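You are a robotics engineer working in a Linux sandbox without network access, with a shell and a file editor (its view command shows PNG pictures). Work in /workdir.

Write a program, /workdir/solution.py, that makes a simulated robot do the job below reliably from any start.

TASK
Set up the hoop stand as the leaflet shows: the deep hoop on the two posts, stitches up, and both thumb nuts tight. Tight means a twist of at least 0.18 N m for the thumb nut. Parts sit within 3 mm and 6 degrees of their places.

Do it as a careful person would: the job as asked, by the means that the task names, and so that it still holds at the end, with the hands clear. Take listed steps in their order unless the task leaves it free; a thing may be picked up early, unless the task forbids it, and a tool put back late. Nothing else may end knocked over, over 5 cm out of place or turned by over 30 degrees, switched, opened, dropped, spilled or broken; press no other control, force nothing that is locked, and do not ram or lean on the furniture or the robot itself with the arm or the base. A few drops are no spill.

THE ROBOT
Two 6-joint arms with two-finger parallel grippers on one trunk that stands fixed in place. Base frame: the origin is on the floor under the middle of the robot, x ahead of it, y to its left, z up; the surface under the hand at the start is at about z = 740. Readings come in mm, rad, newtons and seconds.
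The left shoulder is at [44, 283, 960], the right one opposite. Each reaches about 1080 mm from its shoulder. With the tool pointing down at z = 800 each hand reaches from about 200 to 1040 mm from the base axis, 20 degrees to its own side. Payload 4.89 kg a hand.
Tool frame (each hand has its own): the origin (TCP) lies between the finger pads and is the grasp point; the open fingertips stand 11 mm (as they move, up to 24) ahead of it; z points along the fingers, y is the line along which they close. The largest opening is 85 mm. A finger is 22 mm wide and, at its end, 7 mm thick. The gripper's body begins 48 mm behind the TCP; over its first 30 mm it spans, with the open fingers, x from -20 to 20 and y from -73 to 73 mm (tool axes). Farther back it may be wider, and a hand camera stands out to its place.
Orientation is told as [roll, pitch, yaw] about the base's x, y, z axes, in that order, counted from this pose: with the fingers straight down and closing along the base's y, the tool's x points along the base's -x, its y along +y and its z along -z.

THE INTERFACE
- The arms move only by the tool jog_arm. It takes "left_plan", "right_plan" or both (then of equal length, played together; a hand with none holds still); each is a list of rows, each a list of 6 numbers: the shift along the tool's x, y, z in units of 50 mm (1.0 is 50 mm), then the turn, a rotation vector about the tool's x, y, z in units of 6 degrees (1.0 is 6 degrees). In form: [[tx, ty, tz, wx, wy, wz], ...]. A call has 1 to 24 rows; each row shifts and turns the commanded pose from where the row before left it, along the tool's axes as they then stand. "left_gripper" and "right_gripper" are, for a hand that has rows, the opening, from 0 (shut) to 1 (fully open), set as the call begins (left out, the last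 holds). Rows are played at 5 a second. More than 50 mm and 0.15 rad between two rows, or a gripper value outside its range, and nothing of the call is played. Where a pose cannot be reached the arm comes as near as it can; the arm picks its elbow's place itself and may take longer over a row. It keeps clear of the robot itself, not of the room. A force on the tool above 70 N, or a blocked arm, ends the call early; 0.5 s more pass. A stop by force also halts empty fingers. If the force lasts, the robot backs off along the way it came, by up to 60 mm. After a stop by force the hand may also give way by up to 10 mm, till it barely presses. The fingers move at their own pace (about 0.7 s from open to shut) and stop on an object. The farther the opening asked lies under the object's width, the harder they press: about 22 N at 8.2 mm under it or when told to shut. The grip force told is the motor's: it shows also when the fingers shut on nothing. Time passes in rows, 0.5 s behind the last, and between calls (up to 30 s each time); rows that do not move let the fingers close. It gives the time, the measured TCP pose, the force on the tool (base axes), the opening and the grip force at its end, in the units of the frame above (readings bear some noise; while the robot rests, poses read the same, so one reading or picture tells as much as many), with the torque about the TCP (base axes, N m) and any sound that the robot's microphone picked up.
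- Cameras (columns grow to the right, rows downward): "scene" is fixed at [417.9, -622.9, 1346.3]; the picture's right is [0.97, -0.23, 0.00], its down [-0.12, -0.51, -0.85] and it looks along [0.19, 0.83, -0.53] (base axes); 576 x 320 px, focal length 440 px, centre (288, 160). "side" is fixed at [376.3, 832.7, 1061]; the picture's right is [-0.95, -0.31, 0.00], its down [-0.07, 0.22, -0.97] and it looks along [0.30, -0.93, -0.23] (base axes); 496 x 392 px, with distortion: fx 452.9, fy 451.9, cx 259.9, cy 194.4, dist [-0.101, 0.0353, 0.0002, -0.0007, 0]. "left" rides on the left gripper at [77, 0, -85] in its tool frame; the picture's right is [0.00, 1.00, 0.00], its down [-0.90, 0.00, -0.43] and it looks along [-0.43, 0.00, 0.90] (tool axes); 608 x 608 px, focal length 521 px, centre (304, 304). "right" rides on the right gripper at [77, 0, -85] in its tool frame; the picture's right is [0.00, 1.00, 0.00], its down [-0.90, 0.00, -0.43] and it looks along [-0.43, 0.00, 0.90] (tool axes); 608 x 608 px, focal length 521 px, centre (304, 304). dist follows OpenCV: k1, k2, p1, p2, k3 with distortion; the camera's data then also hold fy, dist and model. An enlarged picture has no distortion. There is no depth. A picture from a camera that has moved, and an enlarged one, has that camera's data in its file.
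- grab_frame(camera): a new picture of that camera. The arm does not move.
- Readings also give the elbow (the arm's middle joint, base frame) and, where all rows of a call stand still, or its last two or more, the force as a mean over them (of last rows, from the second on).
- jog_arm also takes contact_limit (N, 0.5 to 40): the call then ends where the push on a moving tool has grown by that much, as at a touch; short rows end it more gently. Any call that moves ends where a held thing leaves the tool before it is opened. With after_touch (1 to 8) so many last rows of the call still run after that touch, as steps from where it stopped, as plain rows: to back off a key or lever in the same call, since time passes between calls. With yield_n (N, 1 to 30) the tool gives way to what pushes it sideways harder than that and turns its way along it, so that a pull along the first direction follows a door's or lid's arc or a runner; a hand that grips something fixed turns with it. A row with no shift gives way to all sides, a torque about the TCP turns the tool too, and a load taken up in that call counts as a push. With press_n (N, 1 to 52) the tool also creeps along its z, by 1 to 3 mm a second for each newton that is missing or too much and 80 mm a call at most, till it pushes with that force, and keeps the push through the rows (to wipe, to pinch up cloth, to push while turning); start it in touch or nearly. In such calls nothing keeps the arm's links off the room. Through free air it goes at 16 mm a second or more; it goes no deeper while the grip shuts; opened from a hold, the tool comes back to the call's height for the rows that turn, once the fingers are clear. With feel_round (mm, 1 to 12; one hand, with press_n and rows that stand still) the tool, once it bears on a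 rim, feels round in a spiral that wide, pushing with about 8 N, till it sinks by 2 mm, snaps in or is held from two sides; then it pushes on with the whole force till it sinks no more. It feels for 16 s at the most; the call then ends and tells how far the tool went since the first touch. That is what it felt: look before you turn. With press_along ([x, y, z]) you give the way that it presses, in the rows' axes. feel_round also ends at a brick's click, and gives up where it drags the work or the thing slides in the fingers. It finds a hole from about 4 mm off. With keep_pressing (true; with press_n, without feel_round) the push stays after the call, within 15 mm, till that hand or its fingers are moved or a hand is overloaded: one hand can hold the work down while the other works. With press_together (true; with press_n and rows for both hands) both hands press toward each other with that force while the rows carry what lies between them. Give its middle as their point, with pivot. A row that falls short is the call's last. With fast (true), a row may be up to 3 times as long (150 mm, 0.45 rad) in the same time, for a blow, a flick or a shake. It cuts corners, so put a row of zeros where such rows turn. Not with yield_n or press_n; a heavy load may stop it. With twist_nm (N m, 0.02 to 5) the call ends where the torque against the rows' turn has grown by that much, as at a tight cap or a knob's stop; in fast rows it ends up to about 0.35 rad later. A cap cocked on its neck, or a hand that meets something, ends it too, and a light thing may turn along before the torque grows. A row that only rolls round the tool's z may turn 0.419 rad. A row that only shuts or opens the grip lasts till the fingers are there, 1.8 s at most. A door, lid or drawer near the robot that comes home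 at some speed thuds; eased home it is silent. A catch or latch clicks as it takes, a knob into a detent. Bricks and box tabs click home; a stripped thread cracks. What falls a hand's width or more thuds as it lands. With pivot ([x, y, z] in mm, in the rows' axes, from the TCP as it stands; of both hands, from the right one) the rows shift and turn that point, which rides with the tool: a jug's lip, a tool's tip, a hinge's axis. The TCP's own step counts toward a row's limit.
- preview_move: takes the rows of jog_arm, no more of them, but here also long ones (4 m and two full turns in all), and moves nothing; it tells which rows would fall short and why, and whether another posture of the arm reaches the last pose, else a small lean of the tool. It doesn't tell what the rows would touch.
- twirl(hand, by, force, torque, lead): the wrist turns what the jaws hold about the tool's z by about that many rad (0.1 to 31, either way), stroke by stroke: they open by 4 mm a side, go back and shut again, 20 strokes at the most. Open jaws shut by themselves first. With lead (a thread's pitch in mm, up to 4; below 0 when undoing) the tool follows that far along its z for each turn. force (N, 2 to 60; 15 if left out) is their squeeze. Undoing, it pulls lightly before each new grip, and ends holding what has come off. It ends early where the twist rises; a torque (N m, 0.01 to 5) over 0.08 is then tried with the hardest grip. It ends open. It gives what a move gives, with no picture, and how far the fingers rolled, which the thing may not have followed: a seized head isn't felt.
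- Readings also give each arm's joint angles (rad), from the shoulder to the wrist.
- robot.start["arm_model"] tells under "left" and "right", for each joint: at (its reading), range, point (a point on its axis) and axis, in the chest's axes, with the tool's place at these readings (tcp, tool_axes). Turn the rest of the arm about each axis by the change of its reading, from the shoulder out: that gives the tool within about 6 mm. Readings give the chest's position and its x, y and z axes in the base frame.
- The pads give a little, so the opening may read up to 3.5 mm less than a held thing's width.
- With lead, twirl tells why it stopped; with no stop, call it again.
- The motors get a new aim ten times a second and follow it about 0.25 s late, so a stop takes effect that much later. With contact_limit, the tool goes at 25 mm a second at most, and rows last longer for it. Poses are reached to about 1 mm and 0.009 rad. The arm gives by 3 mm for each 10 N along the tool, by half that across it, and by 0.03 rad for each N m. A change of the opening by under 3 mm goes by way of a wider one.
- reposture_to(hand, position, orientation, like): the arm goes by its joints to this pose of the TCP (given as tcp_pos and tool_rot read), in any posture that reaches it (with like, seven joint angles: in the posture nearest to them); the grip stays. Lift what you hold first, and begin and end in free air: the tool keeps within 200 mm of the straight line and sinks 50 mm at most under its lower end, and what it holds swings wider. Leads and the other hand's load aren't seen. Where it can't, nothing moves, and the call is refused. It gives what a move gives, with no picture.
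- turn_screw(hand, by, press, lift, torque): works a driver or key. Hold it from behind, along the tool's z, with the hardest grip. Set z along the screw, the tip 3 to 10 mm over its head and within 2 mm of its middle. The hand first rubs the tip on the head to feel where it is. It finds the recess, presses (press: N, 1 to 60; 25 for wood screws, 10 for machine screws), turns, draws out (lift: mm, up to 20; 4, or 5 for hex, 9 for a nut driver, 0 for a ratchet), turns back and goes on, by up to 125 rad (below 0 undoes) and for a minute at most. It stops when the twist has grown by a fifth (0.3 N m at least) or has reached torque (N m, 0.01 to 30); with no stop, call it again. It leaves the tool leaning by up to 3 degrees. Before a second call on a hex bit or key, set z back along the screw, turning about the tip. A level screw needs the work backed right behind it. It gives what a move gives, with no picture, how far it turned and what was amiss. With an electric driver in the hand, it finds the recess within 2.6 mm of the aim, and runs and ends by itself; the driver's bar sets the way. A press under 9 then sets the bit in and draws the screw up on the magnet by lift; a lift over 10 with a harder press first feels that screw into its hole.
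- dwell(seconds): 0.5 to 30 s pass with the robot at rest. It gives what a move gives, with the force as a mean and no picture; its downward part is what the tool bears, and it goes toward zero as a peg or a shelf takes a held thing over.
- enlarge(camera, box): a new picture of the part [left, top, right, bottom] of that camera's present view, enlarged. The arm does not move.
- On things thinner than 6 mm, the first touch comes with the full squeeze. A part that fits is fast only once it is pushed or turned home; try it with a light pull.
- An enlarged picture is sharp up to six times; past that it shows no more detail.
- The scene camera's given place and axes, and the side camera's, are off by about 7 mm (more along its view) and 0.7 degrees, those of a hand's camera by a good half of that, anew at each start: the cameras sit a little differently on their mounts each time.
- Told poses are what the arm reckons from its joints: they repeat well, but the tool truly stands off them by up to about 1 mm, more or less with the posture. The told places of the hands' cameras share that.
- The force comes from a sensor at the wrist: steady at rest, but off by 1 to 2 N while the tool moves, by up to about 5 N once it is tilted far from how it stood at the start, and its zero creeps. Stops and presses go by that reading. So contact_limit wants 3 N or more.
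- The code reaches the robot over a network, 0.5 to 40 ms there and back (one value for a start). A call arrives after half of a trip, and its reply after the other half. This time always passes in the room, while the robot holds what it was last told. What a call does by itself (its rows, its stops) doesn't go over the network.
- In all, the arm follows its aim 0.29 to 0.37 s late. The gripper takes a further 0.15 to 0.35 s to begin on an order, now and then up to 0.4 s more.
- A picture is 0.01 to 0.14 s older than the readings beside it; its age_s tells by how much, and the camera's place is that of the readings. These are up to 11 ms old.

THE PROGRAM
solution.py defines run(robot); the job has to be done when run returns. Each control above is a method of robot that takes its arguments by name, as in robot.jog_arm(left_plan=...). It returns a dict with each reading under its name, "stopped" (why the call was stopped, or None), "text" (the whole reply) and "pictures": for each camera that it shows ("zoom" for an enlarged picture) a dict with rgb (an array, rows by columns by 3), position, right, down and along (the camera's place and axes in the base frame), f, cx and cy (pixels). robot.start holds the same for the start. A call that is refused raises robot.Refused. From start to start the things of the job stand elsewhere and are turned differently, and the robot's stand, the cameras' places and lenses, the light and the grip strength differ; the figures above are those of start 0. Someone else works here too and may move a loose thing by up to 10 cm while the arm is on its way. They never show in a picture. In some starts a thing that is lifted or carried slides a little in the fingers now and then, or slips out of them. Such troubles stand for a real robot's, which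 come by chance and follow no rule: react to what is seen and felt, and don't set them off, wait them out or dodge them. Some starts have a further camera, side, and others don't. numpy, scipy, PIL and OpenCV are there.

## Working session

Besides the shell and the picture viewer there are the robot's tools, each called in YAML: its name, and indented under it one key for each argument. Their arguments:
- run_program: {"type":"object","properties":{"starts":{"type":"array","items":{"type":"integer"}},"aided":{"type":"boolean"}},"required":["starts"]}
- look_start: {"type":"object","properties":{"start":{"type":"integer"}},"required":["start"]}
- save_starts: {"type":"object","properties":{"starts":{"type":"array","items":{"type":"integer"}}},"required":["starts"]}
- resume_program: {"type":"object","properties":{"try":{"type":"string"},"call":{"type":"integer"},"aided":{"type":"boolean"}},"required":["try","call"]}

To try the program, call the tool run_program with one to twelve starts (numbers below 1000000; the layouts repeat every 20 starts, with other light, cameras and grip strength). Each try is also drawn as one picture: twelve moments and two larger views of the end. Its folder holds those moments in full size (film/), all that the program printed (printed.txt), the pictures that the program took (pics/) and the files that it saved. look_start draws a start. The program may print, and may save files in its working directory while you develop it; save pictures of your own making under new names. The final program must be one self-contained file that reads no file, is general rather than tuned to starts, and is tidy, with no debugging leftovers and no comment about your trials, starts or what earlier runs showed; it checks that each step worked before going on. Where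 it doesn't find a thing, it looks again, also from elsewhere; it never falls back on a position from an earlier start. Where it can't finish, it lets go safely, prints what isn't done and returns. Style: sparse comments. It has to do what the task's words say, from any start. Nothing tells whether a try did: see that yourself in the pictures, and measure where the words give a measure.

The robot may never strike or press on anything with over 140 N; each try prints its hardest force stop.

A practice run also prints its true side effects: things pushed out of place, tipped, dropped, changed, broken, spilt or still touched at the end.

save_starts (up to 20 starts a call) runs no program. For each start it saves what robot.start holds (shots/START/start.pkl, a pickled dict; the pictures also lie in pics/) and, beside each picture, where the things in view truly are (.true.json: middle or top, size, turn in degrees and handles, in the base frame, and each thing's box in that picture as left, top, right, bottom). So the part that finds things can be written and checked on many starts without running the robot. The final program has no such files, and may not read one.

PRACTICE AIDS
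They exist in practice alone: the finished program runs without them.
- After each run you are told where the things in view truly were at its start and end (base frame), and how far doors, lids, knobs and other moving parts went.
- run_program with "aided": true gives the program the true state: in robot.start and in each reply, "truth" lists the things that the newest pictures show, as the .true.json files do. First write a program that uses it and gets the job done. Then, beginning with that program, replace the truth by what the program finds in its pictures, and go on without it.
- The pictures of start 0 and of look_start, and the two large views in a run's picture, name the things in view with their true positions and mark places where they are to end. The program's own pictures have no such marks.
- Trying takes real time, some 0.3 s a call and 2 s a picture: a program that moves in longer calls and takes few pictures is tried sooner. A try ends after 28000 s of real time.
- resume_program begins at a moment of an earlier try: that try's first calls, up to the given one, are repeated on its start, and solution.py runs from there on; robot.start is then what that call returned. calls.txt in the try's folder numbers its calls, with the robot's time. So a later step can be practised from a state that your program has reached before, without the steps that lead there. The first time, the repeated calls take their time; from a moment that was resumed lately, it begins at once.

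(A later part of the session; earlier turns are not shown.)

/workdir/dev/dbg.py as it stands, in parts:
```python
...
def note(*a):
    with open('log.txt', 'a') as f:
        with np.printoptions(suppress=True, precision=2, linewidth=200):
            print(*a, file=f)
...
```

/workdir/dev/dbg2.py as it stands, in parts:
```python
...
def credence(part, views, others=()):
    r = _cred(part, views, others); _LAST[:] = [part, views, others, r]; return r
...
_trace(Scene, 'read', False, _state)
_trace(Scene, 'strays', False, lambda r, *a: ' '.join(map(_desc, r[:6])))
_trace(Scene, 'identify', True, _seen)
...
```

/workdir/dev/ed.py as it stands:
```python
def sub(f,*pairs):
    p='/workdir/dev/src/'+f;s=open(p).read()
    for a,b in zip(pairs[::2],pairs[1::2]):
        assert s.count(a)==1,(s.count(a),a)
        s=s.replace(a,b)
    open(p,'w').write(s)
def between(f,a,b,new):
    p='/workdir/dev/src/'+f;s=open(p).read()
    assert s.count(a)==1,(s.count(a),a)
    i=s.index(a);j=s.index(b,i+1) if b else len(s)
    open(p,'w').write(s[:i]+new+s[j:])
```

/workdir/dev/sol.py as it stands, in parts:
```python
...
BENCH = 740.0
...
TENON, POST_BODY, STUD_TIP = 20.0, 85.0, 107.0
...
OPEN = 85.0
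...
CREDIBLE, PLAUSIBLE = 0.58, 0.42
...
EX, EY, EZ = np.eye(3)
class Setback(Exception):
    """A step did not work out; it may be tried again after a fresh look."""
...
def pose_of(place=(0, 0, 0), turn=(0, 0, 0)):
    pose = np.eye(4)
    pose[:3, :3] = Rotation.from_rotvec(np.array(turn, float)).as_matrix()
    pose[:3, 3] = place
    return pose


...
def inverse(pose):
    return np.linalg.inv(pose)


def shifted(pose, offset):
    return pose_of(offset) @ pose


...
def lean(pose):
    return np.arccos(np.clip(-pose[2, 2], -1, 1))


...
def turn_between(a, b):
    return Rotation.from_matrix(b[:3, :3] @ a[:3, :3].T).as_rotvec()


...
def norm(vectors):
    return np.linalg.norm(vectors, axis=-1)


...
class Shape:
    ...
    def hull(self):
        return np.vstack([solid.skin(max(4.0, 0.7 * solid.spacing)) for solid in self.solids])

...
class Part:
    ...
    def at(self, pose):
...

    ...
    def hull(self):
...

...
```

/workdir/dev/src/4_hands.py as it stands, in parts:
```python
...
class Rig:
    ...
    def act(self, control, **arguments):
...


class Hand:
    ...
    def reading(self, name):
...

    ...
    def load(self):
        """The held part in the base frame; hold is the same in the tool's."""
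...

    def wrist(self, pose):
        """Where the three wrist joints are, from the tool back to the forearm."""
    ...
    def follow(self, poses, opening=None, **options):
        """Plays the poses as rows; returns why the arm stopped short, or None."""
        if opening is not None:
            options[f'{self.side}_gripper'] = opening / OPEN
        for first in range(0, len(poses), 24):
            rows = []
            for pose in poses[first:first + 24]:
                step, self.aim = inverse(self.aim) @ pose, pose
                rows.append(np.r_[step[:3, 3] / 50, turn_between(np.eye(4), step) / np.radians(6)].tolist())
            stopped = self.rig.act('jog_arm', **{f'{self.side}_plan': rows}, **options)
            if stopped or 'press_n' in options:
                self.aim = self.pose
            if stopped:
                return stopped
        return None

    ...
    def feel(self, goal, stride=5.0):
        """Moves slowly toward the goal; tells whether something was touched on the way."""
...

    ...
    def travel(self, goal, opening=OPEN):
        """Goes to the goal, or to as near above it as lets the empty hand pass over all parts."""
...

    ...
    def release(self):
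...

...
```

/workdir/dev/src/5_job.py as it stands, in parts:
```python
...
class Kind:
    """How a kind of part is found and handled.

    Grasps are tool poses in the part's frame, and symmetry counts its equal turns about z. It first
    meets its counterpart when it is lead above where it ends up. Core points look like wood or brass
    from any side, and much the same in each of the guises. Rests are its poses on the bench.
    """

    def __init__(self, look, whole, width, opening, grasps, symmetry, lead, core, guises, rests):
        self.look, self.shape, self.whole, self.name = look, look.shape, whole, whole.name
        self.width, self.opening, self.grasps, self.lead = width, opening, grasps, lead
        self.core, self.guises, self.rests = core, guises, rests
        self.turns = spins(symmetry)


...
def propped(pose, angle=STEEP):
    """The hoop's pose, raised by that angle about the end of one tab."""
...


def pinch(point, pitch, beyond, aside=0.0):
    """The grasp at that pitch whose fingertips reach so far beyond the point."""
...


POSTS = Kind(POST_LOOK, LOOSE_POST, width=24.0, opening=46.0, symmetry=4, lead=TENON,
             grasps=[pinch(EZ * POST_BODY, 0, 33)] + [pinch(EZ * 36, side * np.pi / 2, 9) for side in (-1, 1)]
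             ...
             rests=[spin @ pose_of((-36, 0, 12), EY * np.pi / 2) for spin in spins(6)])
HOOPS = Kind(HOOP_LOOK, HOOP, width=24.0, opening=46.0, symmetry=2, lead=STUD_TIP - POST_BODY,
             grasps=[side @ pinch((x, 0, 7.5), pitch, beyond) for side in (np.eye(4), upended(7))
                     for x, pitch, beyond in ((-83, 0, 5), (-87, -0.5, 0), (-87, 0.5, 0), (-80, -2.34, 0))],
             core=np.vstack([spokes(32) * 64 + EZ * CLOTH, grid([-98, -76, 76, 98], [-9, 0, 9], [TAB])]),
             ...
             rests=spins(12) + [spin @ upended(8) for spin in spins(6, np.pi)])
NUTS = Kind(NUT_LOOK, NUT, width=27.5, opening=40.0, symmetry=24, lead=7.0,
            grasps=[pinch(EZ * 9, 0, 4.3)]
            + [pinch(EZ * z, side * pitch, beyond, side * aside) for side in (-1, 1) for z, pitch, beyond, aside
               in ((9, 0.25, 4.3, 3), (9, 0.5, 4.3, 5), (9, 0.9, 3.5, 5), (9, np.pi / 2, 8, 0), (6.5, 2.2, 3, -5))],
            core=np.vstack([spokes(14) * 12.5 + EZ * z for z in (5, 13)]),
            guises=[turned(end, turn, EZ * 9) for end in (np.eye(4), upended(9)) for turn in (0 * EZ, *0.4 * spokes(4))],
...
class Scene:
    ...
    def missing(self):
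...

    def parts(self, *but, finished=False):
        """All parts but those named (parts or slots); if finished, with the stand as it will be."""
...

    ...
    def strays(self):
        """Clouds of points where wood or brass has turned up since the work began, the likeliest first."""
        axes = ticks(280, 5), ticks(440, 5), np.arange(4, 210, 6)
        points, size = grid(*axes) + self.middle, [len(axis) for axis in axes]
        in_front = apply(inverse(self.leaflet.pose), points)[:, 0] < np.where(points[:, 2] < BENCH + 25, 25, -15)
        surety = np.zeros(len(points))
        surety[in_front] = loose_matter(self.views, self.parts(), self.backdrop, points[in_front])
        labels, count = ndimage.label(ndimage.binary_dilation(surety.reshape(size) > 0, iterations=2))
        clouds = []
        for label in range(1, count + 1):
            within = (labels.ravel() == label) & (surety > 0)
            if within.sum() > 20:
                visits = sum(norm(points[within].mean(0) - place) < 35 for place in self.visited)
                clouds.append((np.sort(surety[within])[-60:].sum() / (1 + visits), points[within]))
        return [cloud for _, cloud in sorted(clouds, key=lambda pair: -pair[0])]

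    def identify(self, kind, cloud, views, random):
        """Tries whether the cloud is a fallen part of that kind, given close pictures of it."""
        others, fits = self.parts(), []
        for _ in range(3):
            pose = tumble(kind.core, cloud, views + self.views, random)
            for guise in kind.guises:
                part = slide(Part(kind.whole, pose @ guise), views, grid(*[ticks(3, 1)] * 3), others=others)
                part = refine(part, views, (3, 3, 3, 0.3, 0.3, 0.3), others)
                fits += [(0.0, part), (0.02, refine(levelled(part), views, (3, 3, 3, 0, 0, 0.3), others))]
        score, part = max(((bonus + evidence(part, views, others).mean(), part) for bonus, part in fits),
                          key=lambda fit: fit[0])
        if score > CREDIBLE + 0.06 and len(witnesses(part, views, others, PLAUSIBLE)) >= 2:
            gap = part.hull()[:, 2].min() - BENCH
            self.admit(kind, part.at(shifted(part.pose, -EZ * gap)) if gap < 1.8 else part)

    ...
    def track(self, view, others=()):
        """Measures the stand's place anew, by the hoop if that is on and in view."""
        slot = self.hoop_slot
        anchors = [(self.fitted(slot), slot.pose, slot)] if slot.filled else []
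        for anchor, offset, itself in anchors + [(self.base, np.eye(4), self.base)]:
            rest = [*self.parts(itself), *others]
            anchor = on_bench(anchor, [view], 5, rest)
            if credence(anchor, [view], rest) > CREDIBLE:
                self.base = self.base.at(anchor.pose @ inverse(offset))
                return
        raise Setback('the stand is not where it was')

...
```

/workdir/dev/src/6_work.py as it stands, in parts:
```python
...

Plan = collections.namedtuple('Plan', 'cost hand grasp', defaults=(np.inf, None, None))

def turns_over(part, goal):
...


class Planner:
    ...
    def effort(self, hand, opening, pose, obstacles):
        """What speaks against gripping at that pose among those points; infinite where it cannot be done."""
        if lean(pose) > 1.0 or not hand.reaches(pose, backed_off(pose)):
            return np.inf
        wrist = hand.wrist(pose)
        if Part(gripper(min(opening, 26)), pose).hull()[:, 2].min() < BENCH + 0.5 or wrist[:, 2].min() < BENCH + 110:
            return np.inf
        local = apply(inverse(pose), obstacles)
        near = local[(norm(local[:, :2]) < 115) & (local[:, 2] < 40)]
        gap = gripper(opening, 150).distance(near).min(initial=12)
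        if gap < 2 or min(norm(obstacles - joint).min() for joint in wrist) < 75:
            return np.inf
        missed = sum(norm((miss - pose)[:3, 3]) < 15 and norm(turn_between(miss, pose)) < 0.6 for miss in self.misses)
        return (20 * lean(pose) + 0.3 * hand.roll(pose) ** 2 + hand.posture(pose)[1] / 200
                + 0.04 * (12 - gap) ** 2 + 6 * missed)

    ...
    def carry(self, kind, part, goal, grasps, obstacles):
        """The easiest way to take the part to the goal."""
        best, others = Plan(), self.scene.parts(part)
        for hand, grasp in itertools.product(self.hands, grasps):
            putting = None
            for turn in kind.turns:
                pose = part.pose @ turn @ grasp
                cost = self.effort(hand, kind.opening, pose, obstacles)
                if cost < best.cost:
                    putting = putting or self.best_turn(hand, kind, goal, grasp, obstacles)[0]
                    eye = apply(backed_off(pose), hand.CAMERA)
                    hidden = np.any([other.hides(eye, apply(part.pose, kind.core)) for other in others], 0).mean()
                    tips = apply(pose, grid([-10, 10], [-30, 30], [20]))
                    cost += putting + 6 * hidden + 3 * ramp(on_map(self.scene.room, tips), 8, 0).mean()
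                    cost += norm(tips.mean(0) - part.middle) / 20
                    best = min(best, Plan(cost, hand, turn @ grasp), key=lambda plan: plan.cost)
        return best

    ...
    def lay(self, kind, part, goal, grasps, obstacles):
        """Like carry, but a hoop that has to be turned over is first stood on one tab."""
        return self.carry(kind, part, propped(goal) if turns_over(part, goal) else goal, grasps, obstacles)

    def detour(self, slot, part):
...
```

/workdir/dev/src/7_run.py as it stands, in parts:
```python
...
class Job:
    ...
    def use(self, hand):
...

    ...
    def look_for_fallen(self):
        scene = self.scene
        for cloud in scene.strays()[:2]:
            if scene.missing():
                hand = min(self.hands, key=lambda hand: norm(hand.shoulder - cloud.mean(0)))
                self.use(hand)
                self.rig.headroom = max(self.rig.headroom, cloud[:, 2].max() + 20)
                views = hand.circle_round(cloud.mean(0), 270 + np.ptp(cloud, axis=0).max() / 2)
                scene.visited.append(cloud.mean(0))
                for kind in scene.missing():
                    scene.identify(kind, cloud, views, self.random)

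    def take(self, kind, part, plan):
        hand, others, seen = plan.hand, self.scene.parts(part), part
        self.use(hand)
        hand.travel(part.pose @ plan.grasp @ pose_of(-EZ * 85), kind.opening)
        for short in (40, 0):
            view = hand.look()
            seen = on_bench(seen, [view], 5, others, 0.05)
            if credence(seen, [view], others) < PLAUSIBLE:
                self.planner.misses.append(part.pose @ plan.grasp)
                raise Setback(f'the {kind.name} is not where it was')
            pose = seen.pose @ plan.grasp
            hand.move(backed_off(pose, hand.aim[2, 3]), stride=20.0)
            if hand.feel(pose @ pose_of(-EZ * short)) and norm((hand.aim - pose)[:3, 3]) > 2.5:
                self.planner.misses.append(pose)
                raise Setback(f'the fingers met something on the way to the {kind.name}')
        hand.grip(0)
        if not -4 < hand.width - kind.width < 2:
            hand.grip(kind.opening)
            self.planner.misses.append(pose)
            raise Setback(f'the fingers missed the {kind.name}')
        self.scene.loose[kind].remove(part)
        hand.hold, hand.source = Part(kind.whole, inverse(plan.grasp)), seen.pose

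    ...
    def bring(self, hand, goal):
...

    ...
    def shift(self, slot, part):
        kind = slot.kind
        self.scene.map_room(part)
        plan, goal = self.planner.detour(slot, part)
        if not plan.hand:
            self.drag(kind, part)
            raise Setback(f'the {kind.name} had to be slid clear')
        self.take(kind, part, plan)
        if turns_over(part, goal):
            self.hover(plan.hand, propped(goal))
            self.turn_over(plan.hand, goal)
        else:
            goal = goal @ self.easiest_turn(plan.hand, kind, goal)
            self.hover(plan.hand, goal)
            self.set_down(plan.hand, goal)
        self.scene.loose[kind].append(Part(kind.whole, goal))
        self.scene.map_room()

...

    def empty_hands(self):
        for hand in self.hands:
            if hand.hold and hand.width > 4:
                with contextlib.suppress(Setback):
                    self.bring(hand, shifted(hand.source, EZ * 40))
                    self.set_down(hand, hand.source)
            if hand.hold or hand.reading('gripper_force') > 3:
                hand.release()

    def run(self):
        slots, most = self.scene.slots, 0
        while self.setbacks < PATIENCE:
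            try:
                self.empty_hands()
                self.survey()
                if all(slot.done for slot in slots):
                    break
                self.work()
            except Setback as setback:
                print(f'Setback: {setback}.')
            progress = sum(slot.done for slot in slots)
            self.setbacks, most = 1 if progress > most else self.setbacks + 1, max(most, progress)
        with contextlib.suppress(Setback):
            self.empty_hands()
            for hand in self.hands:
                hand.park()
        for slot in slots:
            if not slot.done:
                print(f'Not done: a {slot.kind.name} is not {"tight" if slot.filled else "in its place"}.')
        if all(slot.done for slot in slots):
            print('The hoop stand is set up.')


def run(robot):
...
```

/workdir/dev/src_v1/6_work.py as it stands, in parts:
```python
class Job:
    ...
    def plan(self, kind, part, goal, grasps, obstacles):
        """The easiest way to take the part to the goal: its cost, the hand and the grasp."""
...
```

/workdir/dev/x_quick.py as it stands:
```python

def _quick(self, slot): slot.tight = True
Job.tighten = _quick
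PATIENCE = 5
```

View /workdir/runs/019_start21/film.png

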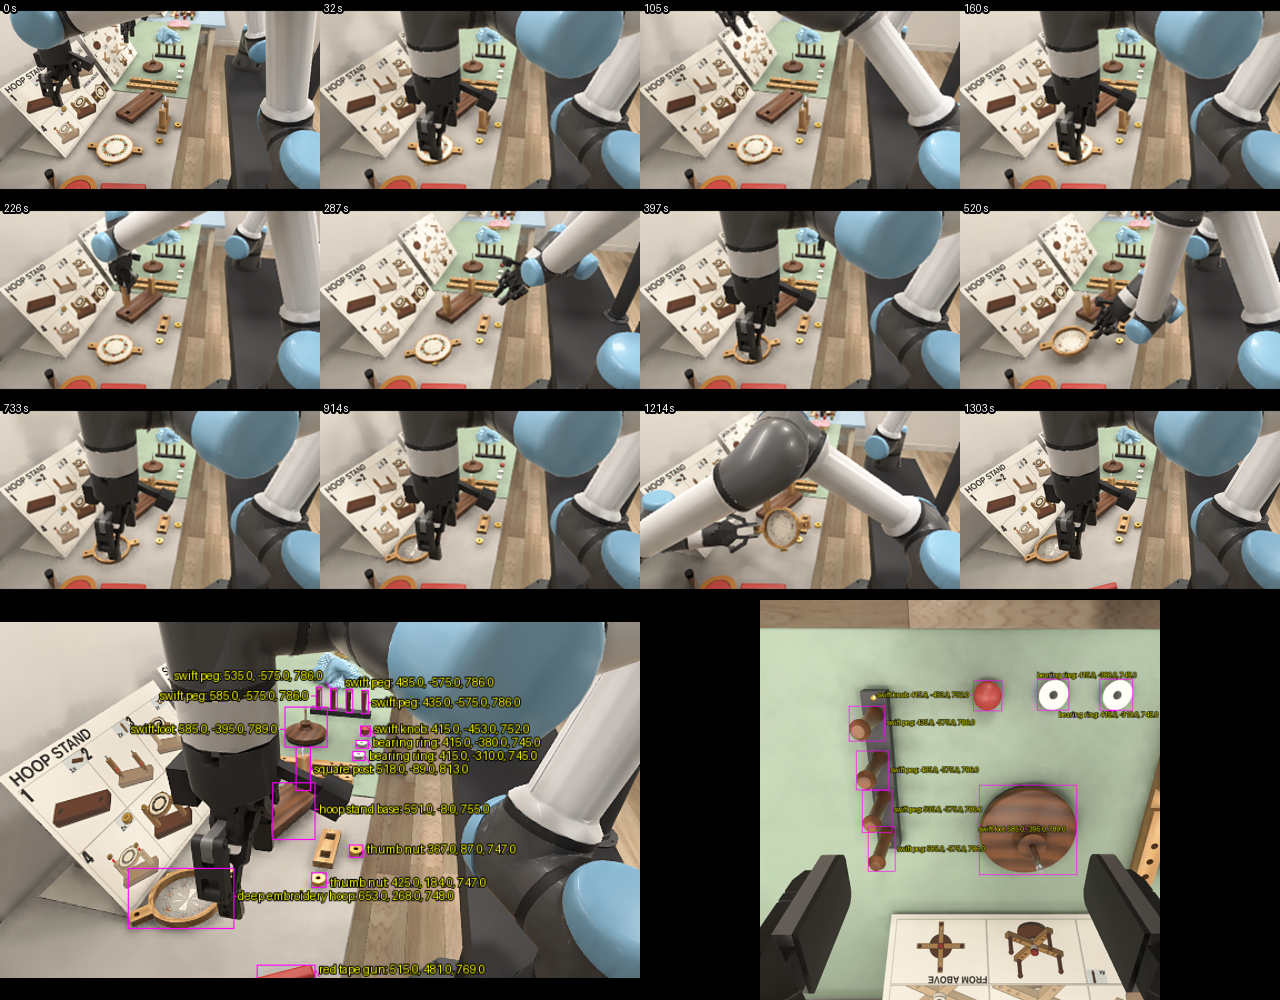

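```bash
cd /workdir/dev; export OMP_NUM_THREADS=1; cat > /tmp/e.py <<'E'
import sys; sys.path.insert(0,'.')
from ed import *
between('4_hands.py','''        if opening is not None:
            options''','''            if stopped or 'press_n' in options:''','''        if any(lean(pose) > 1.2 or self.wrist(pose)[:, 2].min() < BENCH + 95 for pose in poses):
            raise Setback(f'the {self.side} arm would come too near the bench')
        if opening is not None:
            options[f'{self.side}_gripper'] = opening / OPEN
        for first in range(0, len(poses), 24):
            path = [self.aim, *poses[first:first + 24]]
            steps = [inverse(a) @ b for a, b in zip(path, path[1:])]
            rows = [np.r_[step[:3, 3] / 50, turn_between(np.eye(4), step) / np.radians(6)].tolist() for step in steps]
            stopped = self.rig.act('jog_arm', **{f'{self.side}_plan': rows}, **options)
            self.aim = path[-1]
''')
sub('4_hands.py','''            self.aim = path[-1]
            if stopped or 'press_n' in options:
                self.aim = self.pose
''','''            self.aim = self.pose if stopped or 'press_n' in options else path[-1]
''')
sub('6_work.py',"'cost hand grasp', defaults=(np.inf, None, None))","'cost hand turn grasp', defaults=(np.inf, None, None, None))",
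'Plan(cost, hand, turn @ grasp)','Plan(cost, hand, turn, grasp)',
'''        if gap < 2 or min(norm(obstacles - joint).min() for joint in wrist) < 75:
''','''        if gap < 2 or norm(np.vstack([obstacles, self.scene.clutter]) - wrist[:, None]).min() < 75:
''','''        return self.carry(kind, part, propped(goal) if turns_over(part, goal) else goal, grasps, obstacles)
''','''        if turns_over(part, goal):
            goal, grasps = propped(goal), [UNDERHAND]
        return self.carry(kind, part, goal, grasps, obstacles)
''')
sub('5_job.py',', (-80, -2.34, 0))],',')],','NUTS = Kind(','UNDERHAND = pinch((-80, 0, 7.5), -2.34, 0)\nNUTS = Kind(',
'if gap < 1.8 else part','if abs(gap) < 1.8 else part','if credence(anchor, [view], rest) > CREDIBLE:','if credence(anchor, [view], rest) > PLAUSIBLE:',
'''            if within.sum() > 20:''','''            if within.sum() > bulk:''','[-60:]','[-3 * bulk:]',
'''        clouds = []
''','''        clouds, bulk = [], min(kind.bulk for kind in self.missing())
''','lead, core, guises, rests):','lead, core, bulk, guises, rests):','self.core, self.guises, self.rests = core, guises, rests','self.core, self.bulk, self.guises, self.rests = core, bulk, guises, rests',
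'lead=TENON,','lead=TENON, bulk=120,','lead=STUD_TIP - POST_BODY,','lead=STUD_TIP - POST_BODY, bulk=200,','lead=7.0,','lead=7.0, bulk=20,',
'''    from any side, and much the same in each of the guises. Rests are its poses on the bench.
''','''    from any side, and much the same in each of the guises; bulk is the least size of its cloud of
    points. Rests are its poses on the bench.
''')
sub('7_run.py','''                scene.visited.append(cloud.mean(0))
                for kind in scene.missing():
                    scene.identify(kind, cloud, views, self.random)
''','''                known = len(scene.parts())
                for kind in scene.missing():
                    if len(cloud) > kind.bulk:
                        scene.identify(kind, cloud, views, self.random)
                if len(scene.parts()) == known:
                    scene.visited.append(cloud.mean(0))
''','''        hand, others, seen = plan.hand, self.scene.parts(part), part
        self.use(hand)
        hand.travel(part.pose @ plan.grasp @ pose_of(-EZ * 85), kind.opening)
''','''        hand, others, seen = plan.hand, self.scene.parts(part), part.at(part.pose @ plan.turn)
        pose = seen.pose @ plan.grasp
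        self.use(hand)
        hand.travel(pose @ pose_of(-EZ * 85), kind.opening)
''','self.planner.misses.append(part.pose @ plan.grasp)','self.planner.misses.append(pose)')
between('7_run.py','    def empty_hands(','    def run(self)','''    def empty_hands(self):
        """Lays what is still held back where it came from."""
        for hand in self.hands:
            if hand.hold and hand.width > 4:
                with contextlib.suppress(Setback):
                    self.bring(hand, shifted(hand.source, EZ * 45))
                with contextlib.suppress(Setback):
                    hand.feel(shifted(hand.aim, EZ * (BENCH - hand.load.hull()[:, 2].min() - 1)), 2.0)
            if hand.hold or hand.reading('gripper_force') > 3:
                hand.release()

''')
E
python3 /tmp/e.py; cat > x_drop.py <<'E'

_follow = Hand.follow
_take = Job.take
_DROP = dict(rows=None, rng=None, count={})
_RATE = dict(post=0.3, hoop=0.6)
def _take2(self, kind, part, plan):
    _take(self, kind, part, plan)
    if _DROP['rng'] is None: _DROP['rng'] = np.random.default_rng(int(abs(plan.hand.mount[0]) * 1e6))
    r = _DROP['rng']; n = _DROP['count'].get(kind.name, 0)
    _DROP['rows'] = int(r.integers(4, 30)) if r.random() < _RATE.get(kind.name, 0.6) and n < 1 + (kind is NUTS) else None
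    _DROP['kind'] = kind.name
Job.take = _take2
def _follow2(self, poses, opening=None, **options):
    k = _DROP['rows']
    if not self.hold or k is None or options or opening is not None: return _follow(self, poses, opening, **options)
    if k >= len(poses):
        _DROP['rows'] -= len(poses); return _follow(self, poses, opening, **options)
    _DROP['rows'] = None; _DROP['count'][_DROP['kind']] = _DROP['count'].get(_DROP['kind'], 0) + 1
    if k: _follow(self, poses[:k])
    _follow(self, poses[k:k + 4], self.width + 5)
    note('!! DROP', _DROP['kind'], self.pose[:3, 3]); self.hold = None
    return 'made to drop it'
Hand.follow = _follow2
E
sed -i 's/PATIENCE = 5/PATIENCE = 6/' x_quick.py; sed -i "s/ | cut -c1/ | sed -e 's\/^< strays [[(].*[])] \\\\([0-9]*@[^ ]* \\\\)\/< strays ..\\\\1\/' -e 's\/ *([0-9]* s)\/\/' -e 's\/thumb nut\/nut\/' -e 's\/\\\\([0-9][0-9]\\\\)\\\\.[0-9]*\/\\\\1\/g' -e 's\/the .* hand was stopped in row .* hand): \/\/' | cut -c1/" lg; sed -i "s/ -e 's\/^< strays [^']*'//" lg; sed -i "s/_trace(Scene, 'strays', False, lambda r, \*a: ' '.join(map(_desc, r\[:6\])))/_strays = Scene.strays\ndef _strays2(s):\n    r = _strays(s); note('< strays', *map(_desc, r[:3])); return r\nScene.strays = _strays2/" dbg2.py; ./lg 019_start15 | head -5; sh build.sh dev/dbg.py dev/dbg2.py dev/x_quick.py dev/x_drop.py
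```

```text
< read 00000 TRUE
< detour ((51,right,[-96,0,-8.8] z[0.72,0,0.7]),[597,222,740] z[0,0,1])  
> take  hoop h[599,205,755] r[-3.142,-0,0.002] (51,right,[-96,0,-8.8] z[0.72,0,0.7])
> turn_over  right [597,222,740] z[0,0,1]
< read 00000 TRUE hoop [594,217,748] y0 t180
```

run_program:
  starts: [20,21,22,23,24,25]
  aided: true

```text
start 20: the program ran to its end; ended at 1033 s after 432 calls; force stops 0; side effects: none; picture: runs/020_start20/film.png
truly, at the start (base frame, mm): hoop stand base middle [733.0, 15.0, 755.0], turned -86.0 degrees; square post middle [575.0, 118.0, 803.0], turned -90.0 degrees; square post middle [575.0, 62.0, 803.0], turned -90.0 degrees; deep embroidery hoop middle [663.0, 236.0, 748.0], turned -10.0 degrees; thumb nut middle [629.0, 21.0, 747.0], turned 81.0 degrees; thumb nut middle [639.0, -48.0, 747.0], turned 84.0 degrees; red tape gun middle [714.0, 452.0, 769.0], turned 10.0 degrees; bearing ring middle [565.0, -310.0, 745.0], turned -90.0 degrees; notched arm middle [690.0, -227.0, 750.0], turned 180.0 degrees; bearing ring middle [565.0, -380.0, 745.0], turned -90.0 degrees; swift foot middle [735.0, -395.0, 789.0], turned -90.0 degrees; notched arm middle [690.0, -169.0, 750.0], turned -180.0 degrees; swift knob middle [565.0, -453.0, 752.0], turned -90.0 degrees; swift peg middle [635.0, -575.0, 786.0], turned -90.0 degrees; swift peg middle [585.0, -575.0, 786.0], turned -90.0 degrees; swift peg middle [685.0, -575.0, 786.0], turned -90.0 degrees
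truly, at the end (base frame, mm): hoop stand base middle [733.0, 15.0, 755.0], turned -86.0 degrees; square post middle [740.0, -73.0, 813.0], turned -88.0 degrees; square post middle [727.0, 103.0, 813.0], turned 93.0 degrees; deep embroidery hoop middle [738.0, 15.0, 863.0], turned -86.0 degrees; thumb nut middle [740.0, -73.0, 883.0], turned -150.0 degrees; thumb nut middle [727.0, 103.0, 883.0], turned -111.0 degrees; swift peg middle [585.0, -575.0, 786.0], turned -90.0 degrees; swift knob middle [565.0, -453.0, 752.0], turned -90.0 degrees; swift peg middle [635.0, -575.0, 786.0], turned -90.0 degrees; bearing ring middle [565.0, -380.0, 745.0], turned -90.0 degrees; bearing ring middle [565.0, -310.0, 745.0], turned -90.0 degrees; swift peg middle [685.0, -575.0, 786.0], turned -90.0 degrees; brown carton back bottom flap middle [586.0, 660.0, 751.0], turned to 0.0 degrees (shut 90.0, open 0.0); swift peg middle [735.0, -575.0, 786.0], turned -90.0 degrees; brown carton right wall middle [670.0, 630.0, 744.0], turned to 2.0 degrees (shut 90.0, open 0.0); red tape gun middle [714.0, 452.0, 769.0], turned 10.0 degrees
truly, parts that move: brown carton right wall turns from 90 (shut) to 0 (open) degrees: 2 at the start, 2 to 2 on the way, 2 at the end; brown carton right top flap turns from 90 (shut) to 0 (open) degrees: -0 at the start, -0 to -0 on the way, -0 at the end; brown carton back bottom flap turns from 90 (shut) to 0 (open) degrees: 0 at the start, 0 to 0 on the way, 0 at the end; brown carton back wall turns from 90 (shut) to 0 (open) degrees: 178 at the start, 178 to 178 on the way, 178 at the end; brown carton right bottom flap turns from 90 (shut) to 0 (open) degrees: -0 at the start, -0 to -0 on the way, -0 at the end
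Setback: the left hand was made to drop it.
Setback: the left hand was stopped in row 10 (left hand): the held thing left the tool; the commanded pose is now the measured one.
Setback: the left hand was made to drop it.
Setback: the left hand was stopped in row 10 (left hand): the held thing left the tool; the commanded pose is now the measured one.
Setback: the left hand was made to drop it.
Setback: the left hand was stopped in row 5 (left hand): the held thing left the tool; the commanded pose is now the measured one.
Setback: the thumb nut did not stay in its place.
The hoop stand is set up.

start 21: the program ran to its end; ended at 1590 s after 689 calls; force stops 0; side effects: hs nut0 was dropped, not set down; hs hoop was dropped, not set down; picture: runs/020_start21/film.png
truly, at the start (base frame, mm): hoop stand base middle [551.0, -8.0, 755.0], turned 68.0 degrees; square post middle [425.0, 118.0, 803.0], turned -90.0 degrees; square post middle [425.0, 62.0, 803.0], turned -90.0 degrees; deep embroidery hoop middle [572.0, 263.0, 748.0], turned 4.0 degrees; thumb nut middle [367.0, 87.0, 747.0], turned 108.0 degrees; thumb nut middle [422.0, 190.0, 747.0], turned 24.0 degrees; notched arm middle [540.0, -227.0, 750.0], turned 180.0 degrees; notched arm middle [540.0, -169.0, 750.0], turned -180.0 degrees; skein swift leaflet middle [834.0, -375.0, 873.0], turned -90.0 degrees; red tape gun middle [564.0, 452.0, 769.0], turned 10.0 degrees; swift foot middle [585.0, -395.0, 789.0], turned -90.0 degrees; hoop stand leaflet middle [813.0, 118.0, 873.0], turned -93.0 degrees; bearing ring middle [415.0, -310.0, 745.0], turned -90.0 degrees; bearing ring middle [415.0, -380.0, 745.0], turned -90.0 degrees; swift knob middle [415.0, -453.0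, 752.0], turned -90.0 degrees; swift peg middle [585.0, -575.0, 786.0], turned -90.0 degrees
truly, at the end (base frame, mm): hoop stand base middle [551.0, -8.0, 755.0], turned 68.0 degrees; square post middle [518.0, -89.0, 813.0], turned -115.0 degrees; square post middle [585.0, 73.0, 813.0], turned 68.0 degrees; deep embroidery hoop middle [557.0, -10.0, 863.0], turned -112.0 degrees; thumb nut middle [184.0, -54.0, 53.0], turned 150.0 degrees; thumb nut middle [518.0, -89.0, 883.0], turned 169.0 degrees; swift peg middle [435.0, -575.0, 786.0], turned -90.0 degrees; swift peg middle [485.0, -575.0, 786.0], turned -90.0 degrees; swift peg middle [535.0, -575.0, 786.0], turned -90.0 degrees; swift knob middle [415.0, -453.0, 752.0], turned -90.0 degrees; swift peg middle [585.0, -575.0, 786.0], turned -90.0 degrees; bearing ring middle [415.0, -380.0, 745.0], turned -90.0 degrees; red tape gun middle [564.0, 452.0, 769.0], turned 10.0 degrees; swift foot middle [585.0, -395.0, 789.0], turned -90.0 degrees; bearing ring middle [415.0, -310.0, 745.0], turned -90.0 degrees; brown carton back top flap middle [604.0, 660.0, 751.0], turned to 0.0 degrees (shut 90.0, open 0.0)
truly, parts that move: brown carton back top flap turns from 90 (shut) to 0 (open) degrees: 0 at the start, 0 to 0 on the way, 0 at the end; brown carton right bottom flap turns from 90 (shut) to 0 (open) degrees: -0 at the start, -0 to -0 on the way, -0 at the end; brown carton back bottom flap turns from 90 (shut) to 0 (open) degrees: 0 at the start, 0 to 0 on the way, 0 at the end; brown carton right wall turns from 90 (shut) to 0 (open) degrees: 2 at the start, 2 to 2 on the way, 2 at the end; brown carton back wall turns from 90 (shut) to 0 (open) degrees: 178 at the start, 178 to 178 on the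 way, 178 at the end; brown carton right top flap turns from 90 (shut) to 0 (open) degrees: -0 at the start, -0 to -0 on the way, -0 at the end
Setback: the left hand was made to drop it.
Setback: the right hand was made to drop it.
Setback: the left hand was made to drop it.
Setback: the thumb nut is not where it was.
Setback: a thumb nut was not found.
Setback: a thumb nut was not found.
Setback: a thumb nut was not found.
Setback: a thumb nut was not found.
Setback: a thumb nut was not found.
Not done: a thumb nut is not in its place.

start 22: the program ran to its end; ended at 939 s after 406 calls; force stops 0; side effects: none; picture: runs/020_start22/film.png
truly, at the start (base frame, mm): hoop stand base middle [700.0, 54.0, 755.0], turned 80.0 degrees; square post middle [475.0, 168.0, 803.0], turned -90.0 degrees; square post middle [475.0, 112.0, 803.0], turned -90.0 degrees; deep embroidery hoop middle [571.0, 317.0, 748.0], turned 0.0 degrees; thumb nut middle [547.0, 125.0, 747.0], turned -138.0 degrees; thumb nut middle [604.0, 127.0, 747.0], turned 27.0 degrees; swift foot middle [635.0, -345.0, 789.0], turned -90.0 degrees; skein swift leaflet middle [884.0, -325.0, 873.0], turned -90.0 degrees; notched arm middle [590.0, -177.0, 750.0], turned 180.0 degrees; red tape gun middle [614.0, 502.0, 769.0], turned 10.0 degrees; notched arm middle [590.0, -119.0, 750.0], turned -180.0 degrees; bearing ring middle [465.0, -260.0, 745.0], turned -90.0 degrees; bearing ring middle [465.0, -330.0, 745.0], turned -90.0 degrees; hoop stand leaflet middle [884.0, 170.0, 873.0], turned -90.0 degrees; swift peg middle [635.0, -525.0, 786.0], turned -90.0 degrees; swift peg middle [585.0, -525.0, 786.0], turned -90.0 degrees
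truly, at the end (base frame, mm): hoop stand base middle [698.0, 42.0, 755.0], turned 80.0 degrees; square post middle [683.0, -44.0, 813.0], turned -101.0 degrees; square post middle [713.0, 129.0, 813.0], turned 79.0 degrees; deep embroidery hoop middle [703.0, 41.0, 863.0], turned -100.0 degrees; thumb nut middle [683.0, -44.0, 883.0], turned 57.0 degrees; thumb nut middle [713.0, 129.0, 883.0], turned 124.0 degrees; swift peg middle [485.0, -525.0, 786.0], turned -90.0 degrees; swift peg middle [535.0, -525.0, 786.0], turned -90.0 degrees; swift peg middle [585.0, -525.0, 786.0], turned -90.0 degrees; swift knob middle [465.0, -403.0, 752.0], turned -90.0 degrees; swift peg middle [635.0, -525.0, 786.0], turned -90.0 degrees; bearing ring middle [465.0, -330.0, 745.0], turned -90.0 degrees; red tape gun middle [614.0, 502.0, 769.0], turned 10.0 degrees; bearing ring middle [465.0, -260.0, 745.0], turned -90.0 degrees; brown carton back bottom flap middle [486.0, 710.0, 751.0], turned to 0.0 degrees (shut 90.0, open 0.0); swift foot middle [635.0, -345.0, 789.0], turned -90.0 degrees
truly, parts that move: brown carton back bottom flap turns from 90 (shut) to 0 (open) degrees: 0 at the start, 0 to 0 on the way, 0 at the end; brown carton back wall turns from 90 (shut) to 0 (open) degrees: 178 at the start, 178 to 178 on the way, 178 at the end; brown carton back top flap turns from 90 (shut) to 0 (open) degrees: 0 at the start, 0 to 0 on the way, 0 at the end; brown carton right bottom flap turns from 90 (shut) to 0 (open) degrees: -0 at the start, -0 to -0 on the way, -0 at the end; brown carton right wall turns from 90 (shut) to 0 (open) degrees: 2 at the start, 2 to 2 on the way, 2 at the end
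Setback: the left hand was made to drop it.
Setback: the hoop is not where it was.
Setback: the left hand was made to drop it.
Setback: the left hand was made to drop it.
The hoop stand is set up.

start 23: the program ran to its end; ended at 1648 s after 587 calls; force stops 0; side effects: none; picture: runs/020_start23/film.png
truly, at the start (base frame, mm): hoop stand base middle [622.0, -40.0, 755.0], turned 45.0 degrees; square post middle [475.0, 18.0, 803.0], turned -90.0 degrees; square post middle [475.0, -38.0, 803.0], turned -90.0 degrees; deep embroidery hoop middle [632.0, 168.0, 748.0], turned -3.0 degrees; thumb nut middle [461.0, -150.0, 747.0], turned 8.0 degrees; thumb nut middle [440.0, 133.0, 747.0], turned 75.0 degrees; notched arm middle [590.0, -327.0, 750.0], turned -180.0 degrees; notched arm middle [590.0, -269.0, 750.0], turned -180.0 degrees; swift foot middle [635.0, -495.0, 789.0], turned -90.0 degrees; skein swift leaflet middle [884.0, -475.0, 873.0], turned -90.0 degrees; bearing ring middle [465.0, -410.0, 745.0], turned -90.0 degrees; hoop stand leaflet middle [852.0, 32.0, 873.0], turned -90.0 degrees; bearing ring middle [465.0, -480.0, 745.0], turned -90.0 degrees; red tape gun middle [614.0, 352.0, 769.0], turned 10.0 degrees
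truly, at the end (base frame, mm): hoop stand base middle [598.0, -6.0, 763.0], turned 52.0 degrees; square post middle [514.0, 117.0, 752.0], turned 19.0 degrees; square post middle [543.0, -80.0, 816.0], turned 142.0 degrees; deep embroidery hoop middle [632.0, 169.0, 748.0], turned -3.0 degrees; thumb nut middle [461.0, -150.0, 747.0], turned 8.0 degrees; thumb nut middle [440.0, 133.0, 747.0], turned 75.0 degrees; bearing ring middle [465.0, -480.0, 745.0], turned -90.0 degrees; swift knob middle [465.0, -553.0, 752.0], turned -90.0 degrees; bearing ring middle [465.0, -410.0, 745.0], turned -90.0 degrees; brown carton back bottom flap middle [486.0, 560.0, 751.0], turned to 0.0 degrees (shut 90.0, open 0.0); brown carton right bottom flap middle [490.0, 530.0, 744.0], turned to -0.0 degrees (shut 90.0, open 0.0); swift peg middle [485.0, -675.0, 786.0], turned -90.0 degrees; swift peg middle [535.0, -675.0, 786.0], turned -90.0 degrees; brown carton back wall middle [570.0, 560.0, 751.0], turned to 178.0 degrees (shut 90.0, open 0.0); swift peg middle [585.0, -675.0, 786.0], turned -90.0 degrees; swift foot middle [635.0, -495.0, 789.0], turned -90.0 degrees
truly, parts that move: brown carton back bottom flap turns from 90 (shut) to 0 (open) degrees: 0 at the start, 0 to 0 on the way, 0 at the end; brown carton right bottom flap turns from 90 (shut) to 0 (open) degrees: -0 at the start, -0 to -0 on the way, -0 at the end; brown carton back wall turns from 90 (shut) to 0 (open) degrees: 178 at the start, 178 to 178 on the way, 178 at the end; brown carton back top flap turns from 90 (shut) to 0 (open) degrees: 0 at the start, 0 to 0 on the way, 0 at the end; brown carton front bottom flap turns from 90 (shut) to 0 (open) degrees: 0 at the start, 0 to 0 on the way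, 0 at the end; brown carton left bottom flap turns from 90 (shut) to 0 (open) degrees: 0 at the start, 0 to 0 on the way, 0 at the end; brown carton left wall turns from 90 (shut) to 0 (open) degrees: 2 at the start, 2 to 2 on the way, 2 at the end; brown carton left top flap turns from 90 (shut) to 0 (open) degrees: 0 at the start, 0 to 0 on the way, 0 at the end
Setback: the left hand was made to drop it.
Setback: the post does not sit in the fingers as it should.
Setback: the stand is not where it was.
Setback: the stand is not where it was.
Setback: the stand is not where it was.
Setback: the stand is not where it was.
Setback: the stand is not where it was.
Not done: a post is not in its place.
Not done: a hoop is not in its place.
Not done: a thumb nut is not in its place.
Not done: a thumb nut is not in its place.

start 24: the program ran to its end; ended at 1394 s after 604 calls; force stops 0; side effects: hs nut1 on the floor; picture: runs/020_start24/film.png
truly, at the start (base frame, mm): hoop stand base middle [601.0, -12.0, 755.0], turned 49.0 degrees; square post middle [425.0, 118.0, 803.0], turned -90.0 degrees; square post middle [425.0, 62.0, 803.0], turned -90.0 degrees; deep embroidery hoop middle [582.0, 206.0, 748.0], turned 3.0 degrees; thumb nut middle [436.0, -120.0, 747.0], turned 18.0 degrees; thumb nut middle [393.0, -16.0, 747.0], turned -129.0 degrees; notched arm middle [540.0, -227.0, 750.0], turned 180.0 degrees; notched arm middle [540.0, -169.0, 750.0], turned -180.0 degrees; swift foot middle [585.0, -395.0, 789.0], turned -90.0 degrees; bearing ring middle [415.0, -310.0, 745.0], turned -90.0 degrees; hoop stand leaflet middle [834.0, 120.0, 873.0], turned -90.0 degrees; skein swift leaflet middle [834.0, -375.0, 873.0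], turned -90.0 degrees; red tape gun middle [564.0, 452.0, 769.0], turned 10.0 degrees
truly, at the end (base frame, mm): hoop stand base middle [601.0, -12.0, 755.0], turned 49.0 degrees; square post middle [543.0, -78.0, 813.0], turned 137.0 degrees; square post middle [659.0, 54.0, 813.0], turned 49.0 degrees; deep embroidery hoop middle [596.0, -9.0, 863.0], turned 49.0 degrees; thumb nut middle [543.0, -78.0, 883.0], turned -89.0 degrees; thumb nut middle [842.0, 278.0, 7.0], turned -5.0 degrees; swift peg middle [435.0, -575.0, 786.0], turned -90.0 degrees; swift peg middle [485.0, -575.0, 786.0], turned -90.0 degrees; swift peg middle [535.0, -575.0, 786.0], turned -90.0 degrees; swift knob middle [415.0, -453.0, 752.0], turned -90.0 degrees; swift peg middle [585.0, -575.0, 786.0], turned -90.0 degrees; bearing ring middle [415.0, -380.0, 745.0], turned -90.0 degrees; red tape gun middle [564.0, 452.0, 769.0], turned 10.0 degrees; brown carton right bottom flap middle [440.0, 630.0, 744.0], turned to -0.0 degrees (shut 90.0, open 0.0); swift foot middle [585.0, -395.0, 789.0], turned -90.0 degrees; bearing ring middle [415.0, -310.0, 745.0], turned -90.0 degrees
truly, parts that move: brown carton right bottom flap turns from 90 (shut) to 0 (open) degrees: -0 at the start, -0 to -0 on the way, -0 at the end; brown carton back bottom flap turns from 90 (shut) to 0 (open) degrees: 0 at the start, 0 to 0 on the way, 0 at the end; brown carton back wall turns from 90 (shut) to 0 (open) degrees: 178 at the start, 178 to 178 on the way, 178 at the end; brown carton back top flap turns from 90 (shut) to 0 (open) degrees: 0 at the start, 0 to 0 on the way, 0 at the end; brown carton front bottom flap turns from 90 (shut) to 0 (open) degrees: 0 at the start, 0 to 0 on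 the way, 0 at the end; brown carton right wall turns from 90 (shut) to 0 (open) degrees: 2 at the start, 2 to 2 on the way, 2 at the end; brown carton right top flap turns from 90 (shut) to 0 (open) degrees: -0 at the start, -0 to -0 on the way, -0 at the end
Setback: the left hand was made to drop it.
Setback: the left hand was made to drop it.
Setback: the right hand was made to drop it.
Setback: the right hand was made to drop it.
Setback: the right hand was stopped in row 2 (right hand): the held thing left the tool; the commanded pose is now the measured one.
Setback: a thumb nut was not found.
Setback: a thumb nut was not found.
Setback: a thumb nut was not found.
Setback: a thumb nut was not found.
Setback: a thumb nut was not found.
Not done: a thumb nut is not in its place.

start 25: the program ran to its end; ended at 837 s after 368 calls; force stops 0; side effects: none; picture: runs/020_start25/film.png
truly, at the start (base frame, mm): hoop stand base middle [788.0, -66.0, 755.0], turned -92.0 degrees; square post middle [575.0, 68.0, 803.0], turned -90.0 degrees; square post middle [575.0, 12.0, 803.0], turned -90.0 degrees; deep embroidery hoop middle [631.0, 202.0, 748.0], turned 6.0 degrees; thumb nut middle [589.0, -94.0, 747.0], turned 61.0 degrees; thumb nut middle [650.0, 25.0, 747.0], turned -20.0 degrees; red tape gun middle [714.0, 402.0, 769.0], turned 10.0 degrees; bearing ring middle [565.0, -360.0, 745.0], turned -90.0 degrees; notched arm middle [690.0, -219.0, 750.0], turned -180.0 degrees; notched arm middle [690.0, -277.0, 750.0], turned 180.0 degrees; bearing ring middle [565.0, -430.0, 745.0], turned -90.0 degrees; hoop stand leaflet middle [980.0, 80.0, 873.0], turned -90.0 degrees; brown carton back top flap middle [754.0, 610.0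, 751.0], turned to 0.0 degrees (shut 90.0, open 0.0); brown carton back wall middle [670.0, 610.0, 751.0], turned to 178.0 degrees (shut 90.0, open 0.0); swift knob middle [565.0, -503.0, 752.0], turned -90.0 degrees; brown carton back bottom flap middle [586.0, 610.0, 751.0], turned to 0.0 degrees (shut 90.0, open 0.0)
truly, at the end (base frame, mm): hoop stand base middle [788.0, -66.0, 755.0], turned -92.0 degrees; square post middle [791.0, 22.0, 813.0], turned -95.0 degrees; square post middle [784.0, -154.0, 813.0], turned 86.0 degrees; deep embroidery hoop middle [794.0, -66.0, 863.0], turned -92.0 degrees; thumb nut middle [791.0, 22.0, 883.0], turned 57.0 degrees; thumb nut middle [784.0, -154.0, 883.0], turned -100.0 degrees; swift knob middle [565.0, -503.0, 752.0], turned -90.0 degrees; swift peg middle [585.0, -625.0, 786.0], turned -90.0 degrees; bearing ring middle [565.0, -430.0, 745.0], turned -90.0 degrees; bearing ring middle [565.0, -360.0, 745.0], turned -90.0 degrees; swift peg middle [635.0, -625.0, 786.0], turned -90.0 degrees; brown carton back bottom flap middle [586.0, 610.0, 751.0], turned to 0.0 degrees (shut 90.0, open 0.0); swift peg middle [685.0, -625.0, 786.0], turned -90.0 degrees; brown carton back wall middle [670.0, 610.0, 751.0], turned to 178.0 degrees (shut 90.0, open 0.0); red tape gun middle [714.0, 402.0, 769.0], turned 10.0 degrees; swift peg middle [735.0, -625.0, 786.0], turned -90.0 degrees
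truly, parts that move: brown carton back top flap turns from 90 (shut) to 0 (open) degrees: 0 at the start, 0 to 0 on the way, 0 at the end; brown carton back wall turns from 90 (shut) to 0 (open) degrees: 178 at the start, 178 to 178 on the way, 178 at the end; brown carton back bottom flap turns from 90 (shut) to 0 (open) degrees: 0 at the start, 0 to 0 on the way, 0 at the end; brown carton right wall turns from 90 (shut) to 0 (open) degrees: 2 at the start, 2 to 2 on the way, 2 at the end; brown carton right bottom flap turns from 90 (shut) to 0 (open) degrees: -0 at the start, -0 to -0 on the way, -0 at the end; brown carton right top flap turns from 90 (shut) to 0 (open) degrees: -0 at the start, -0 to -0 on the way, -0 at the end
Setback: the left hand was made to drop it.
Setback: the right hand was made to drop it.
Setback: the right hand was made to drop it.
The hoop stand is set up.
```

```bash
cd /workdir; ls; ls dev dev/src; wc -l dev/src/*; ls -d */ | head -40
```

```text
dev
pics
runs
shots
solution.py
start0
dev:
build.sh
cal0.py
cal1.py
cal_s0.npy
dbg.py
dbg2.py
ed.py
explib.py
fits.py
lay.py
lg
m0.png
m1.png
m2.png
m3.png
meas.py
mont.py
mot.py
mounts.pkl
show.sh
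sift_cal.py
sol.py
src
src_v1
t1.py
t10.py
t11.py
t12.py
t13.py
t14.py
t2.py
t3.py
t4.py
t5.py
t6.py
t7.py
t8.py
t9.py
v.png
v1.png
v2.png
viz.py
x_collect.py
x_drop.py
x_flip.py
x_quick.py
x_strip.py

dev/src:
1_shapes.py
2_vision.py
3_search.py
4_hands.py
5_job.py
6_work.py
7_run.py
  332 dev/src/1_shapes.py
  238 dev/src/2_vision.py
  173 dev/src/3_search.py
  184 dev/src/4_hands.py
  225 dev/src/5_job.py
  133 dev/src/6_work.py
  307 dev/src/7_run.py
 1592 total
dev/
pics/
runs/
shots/
start0/
```

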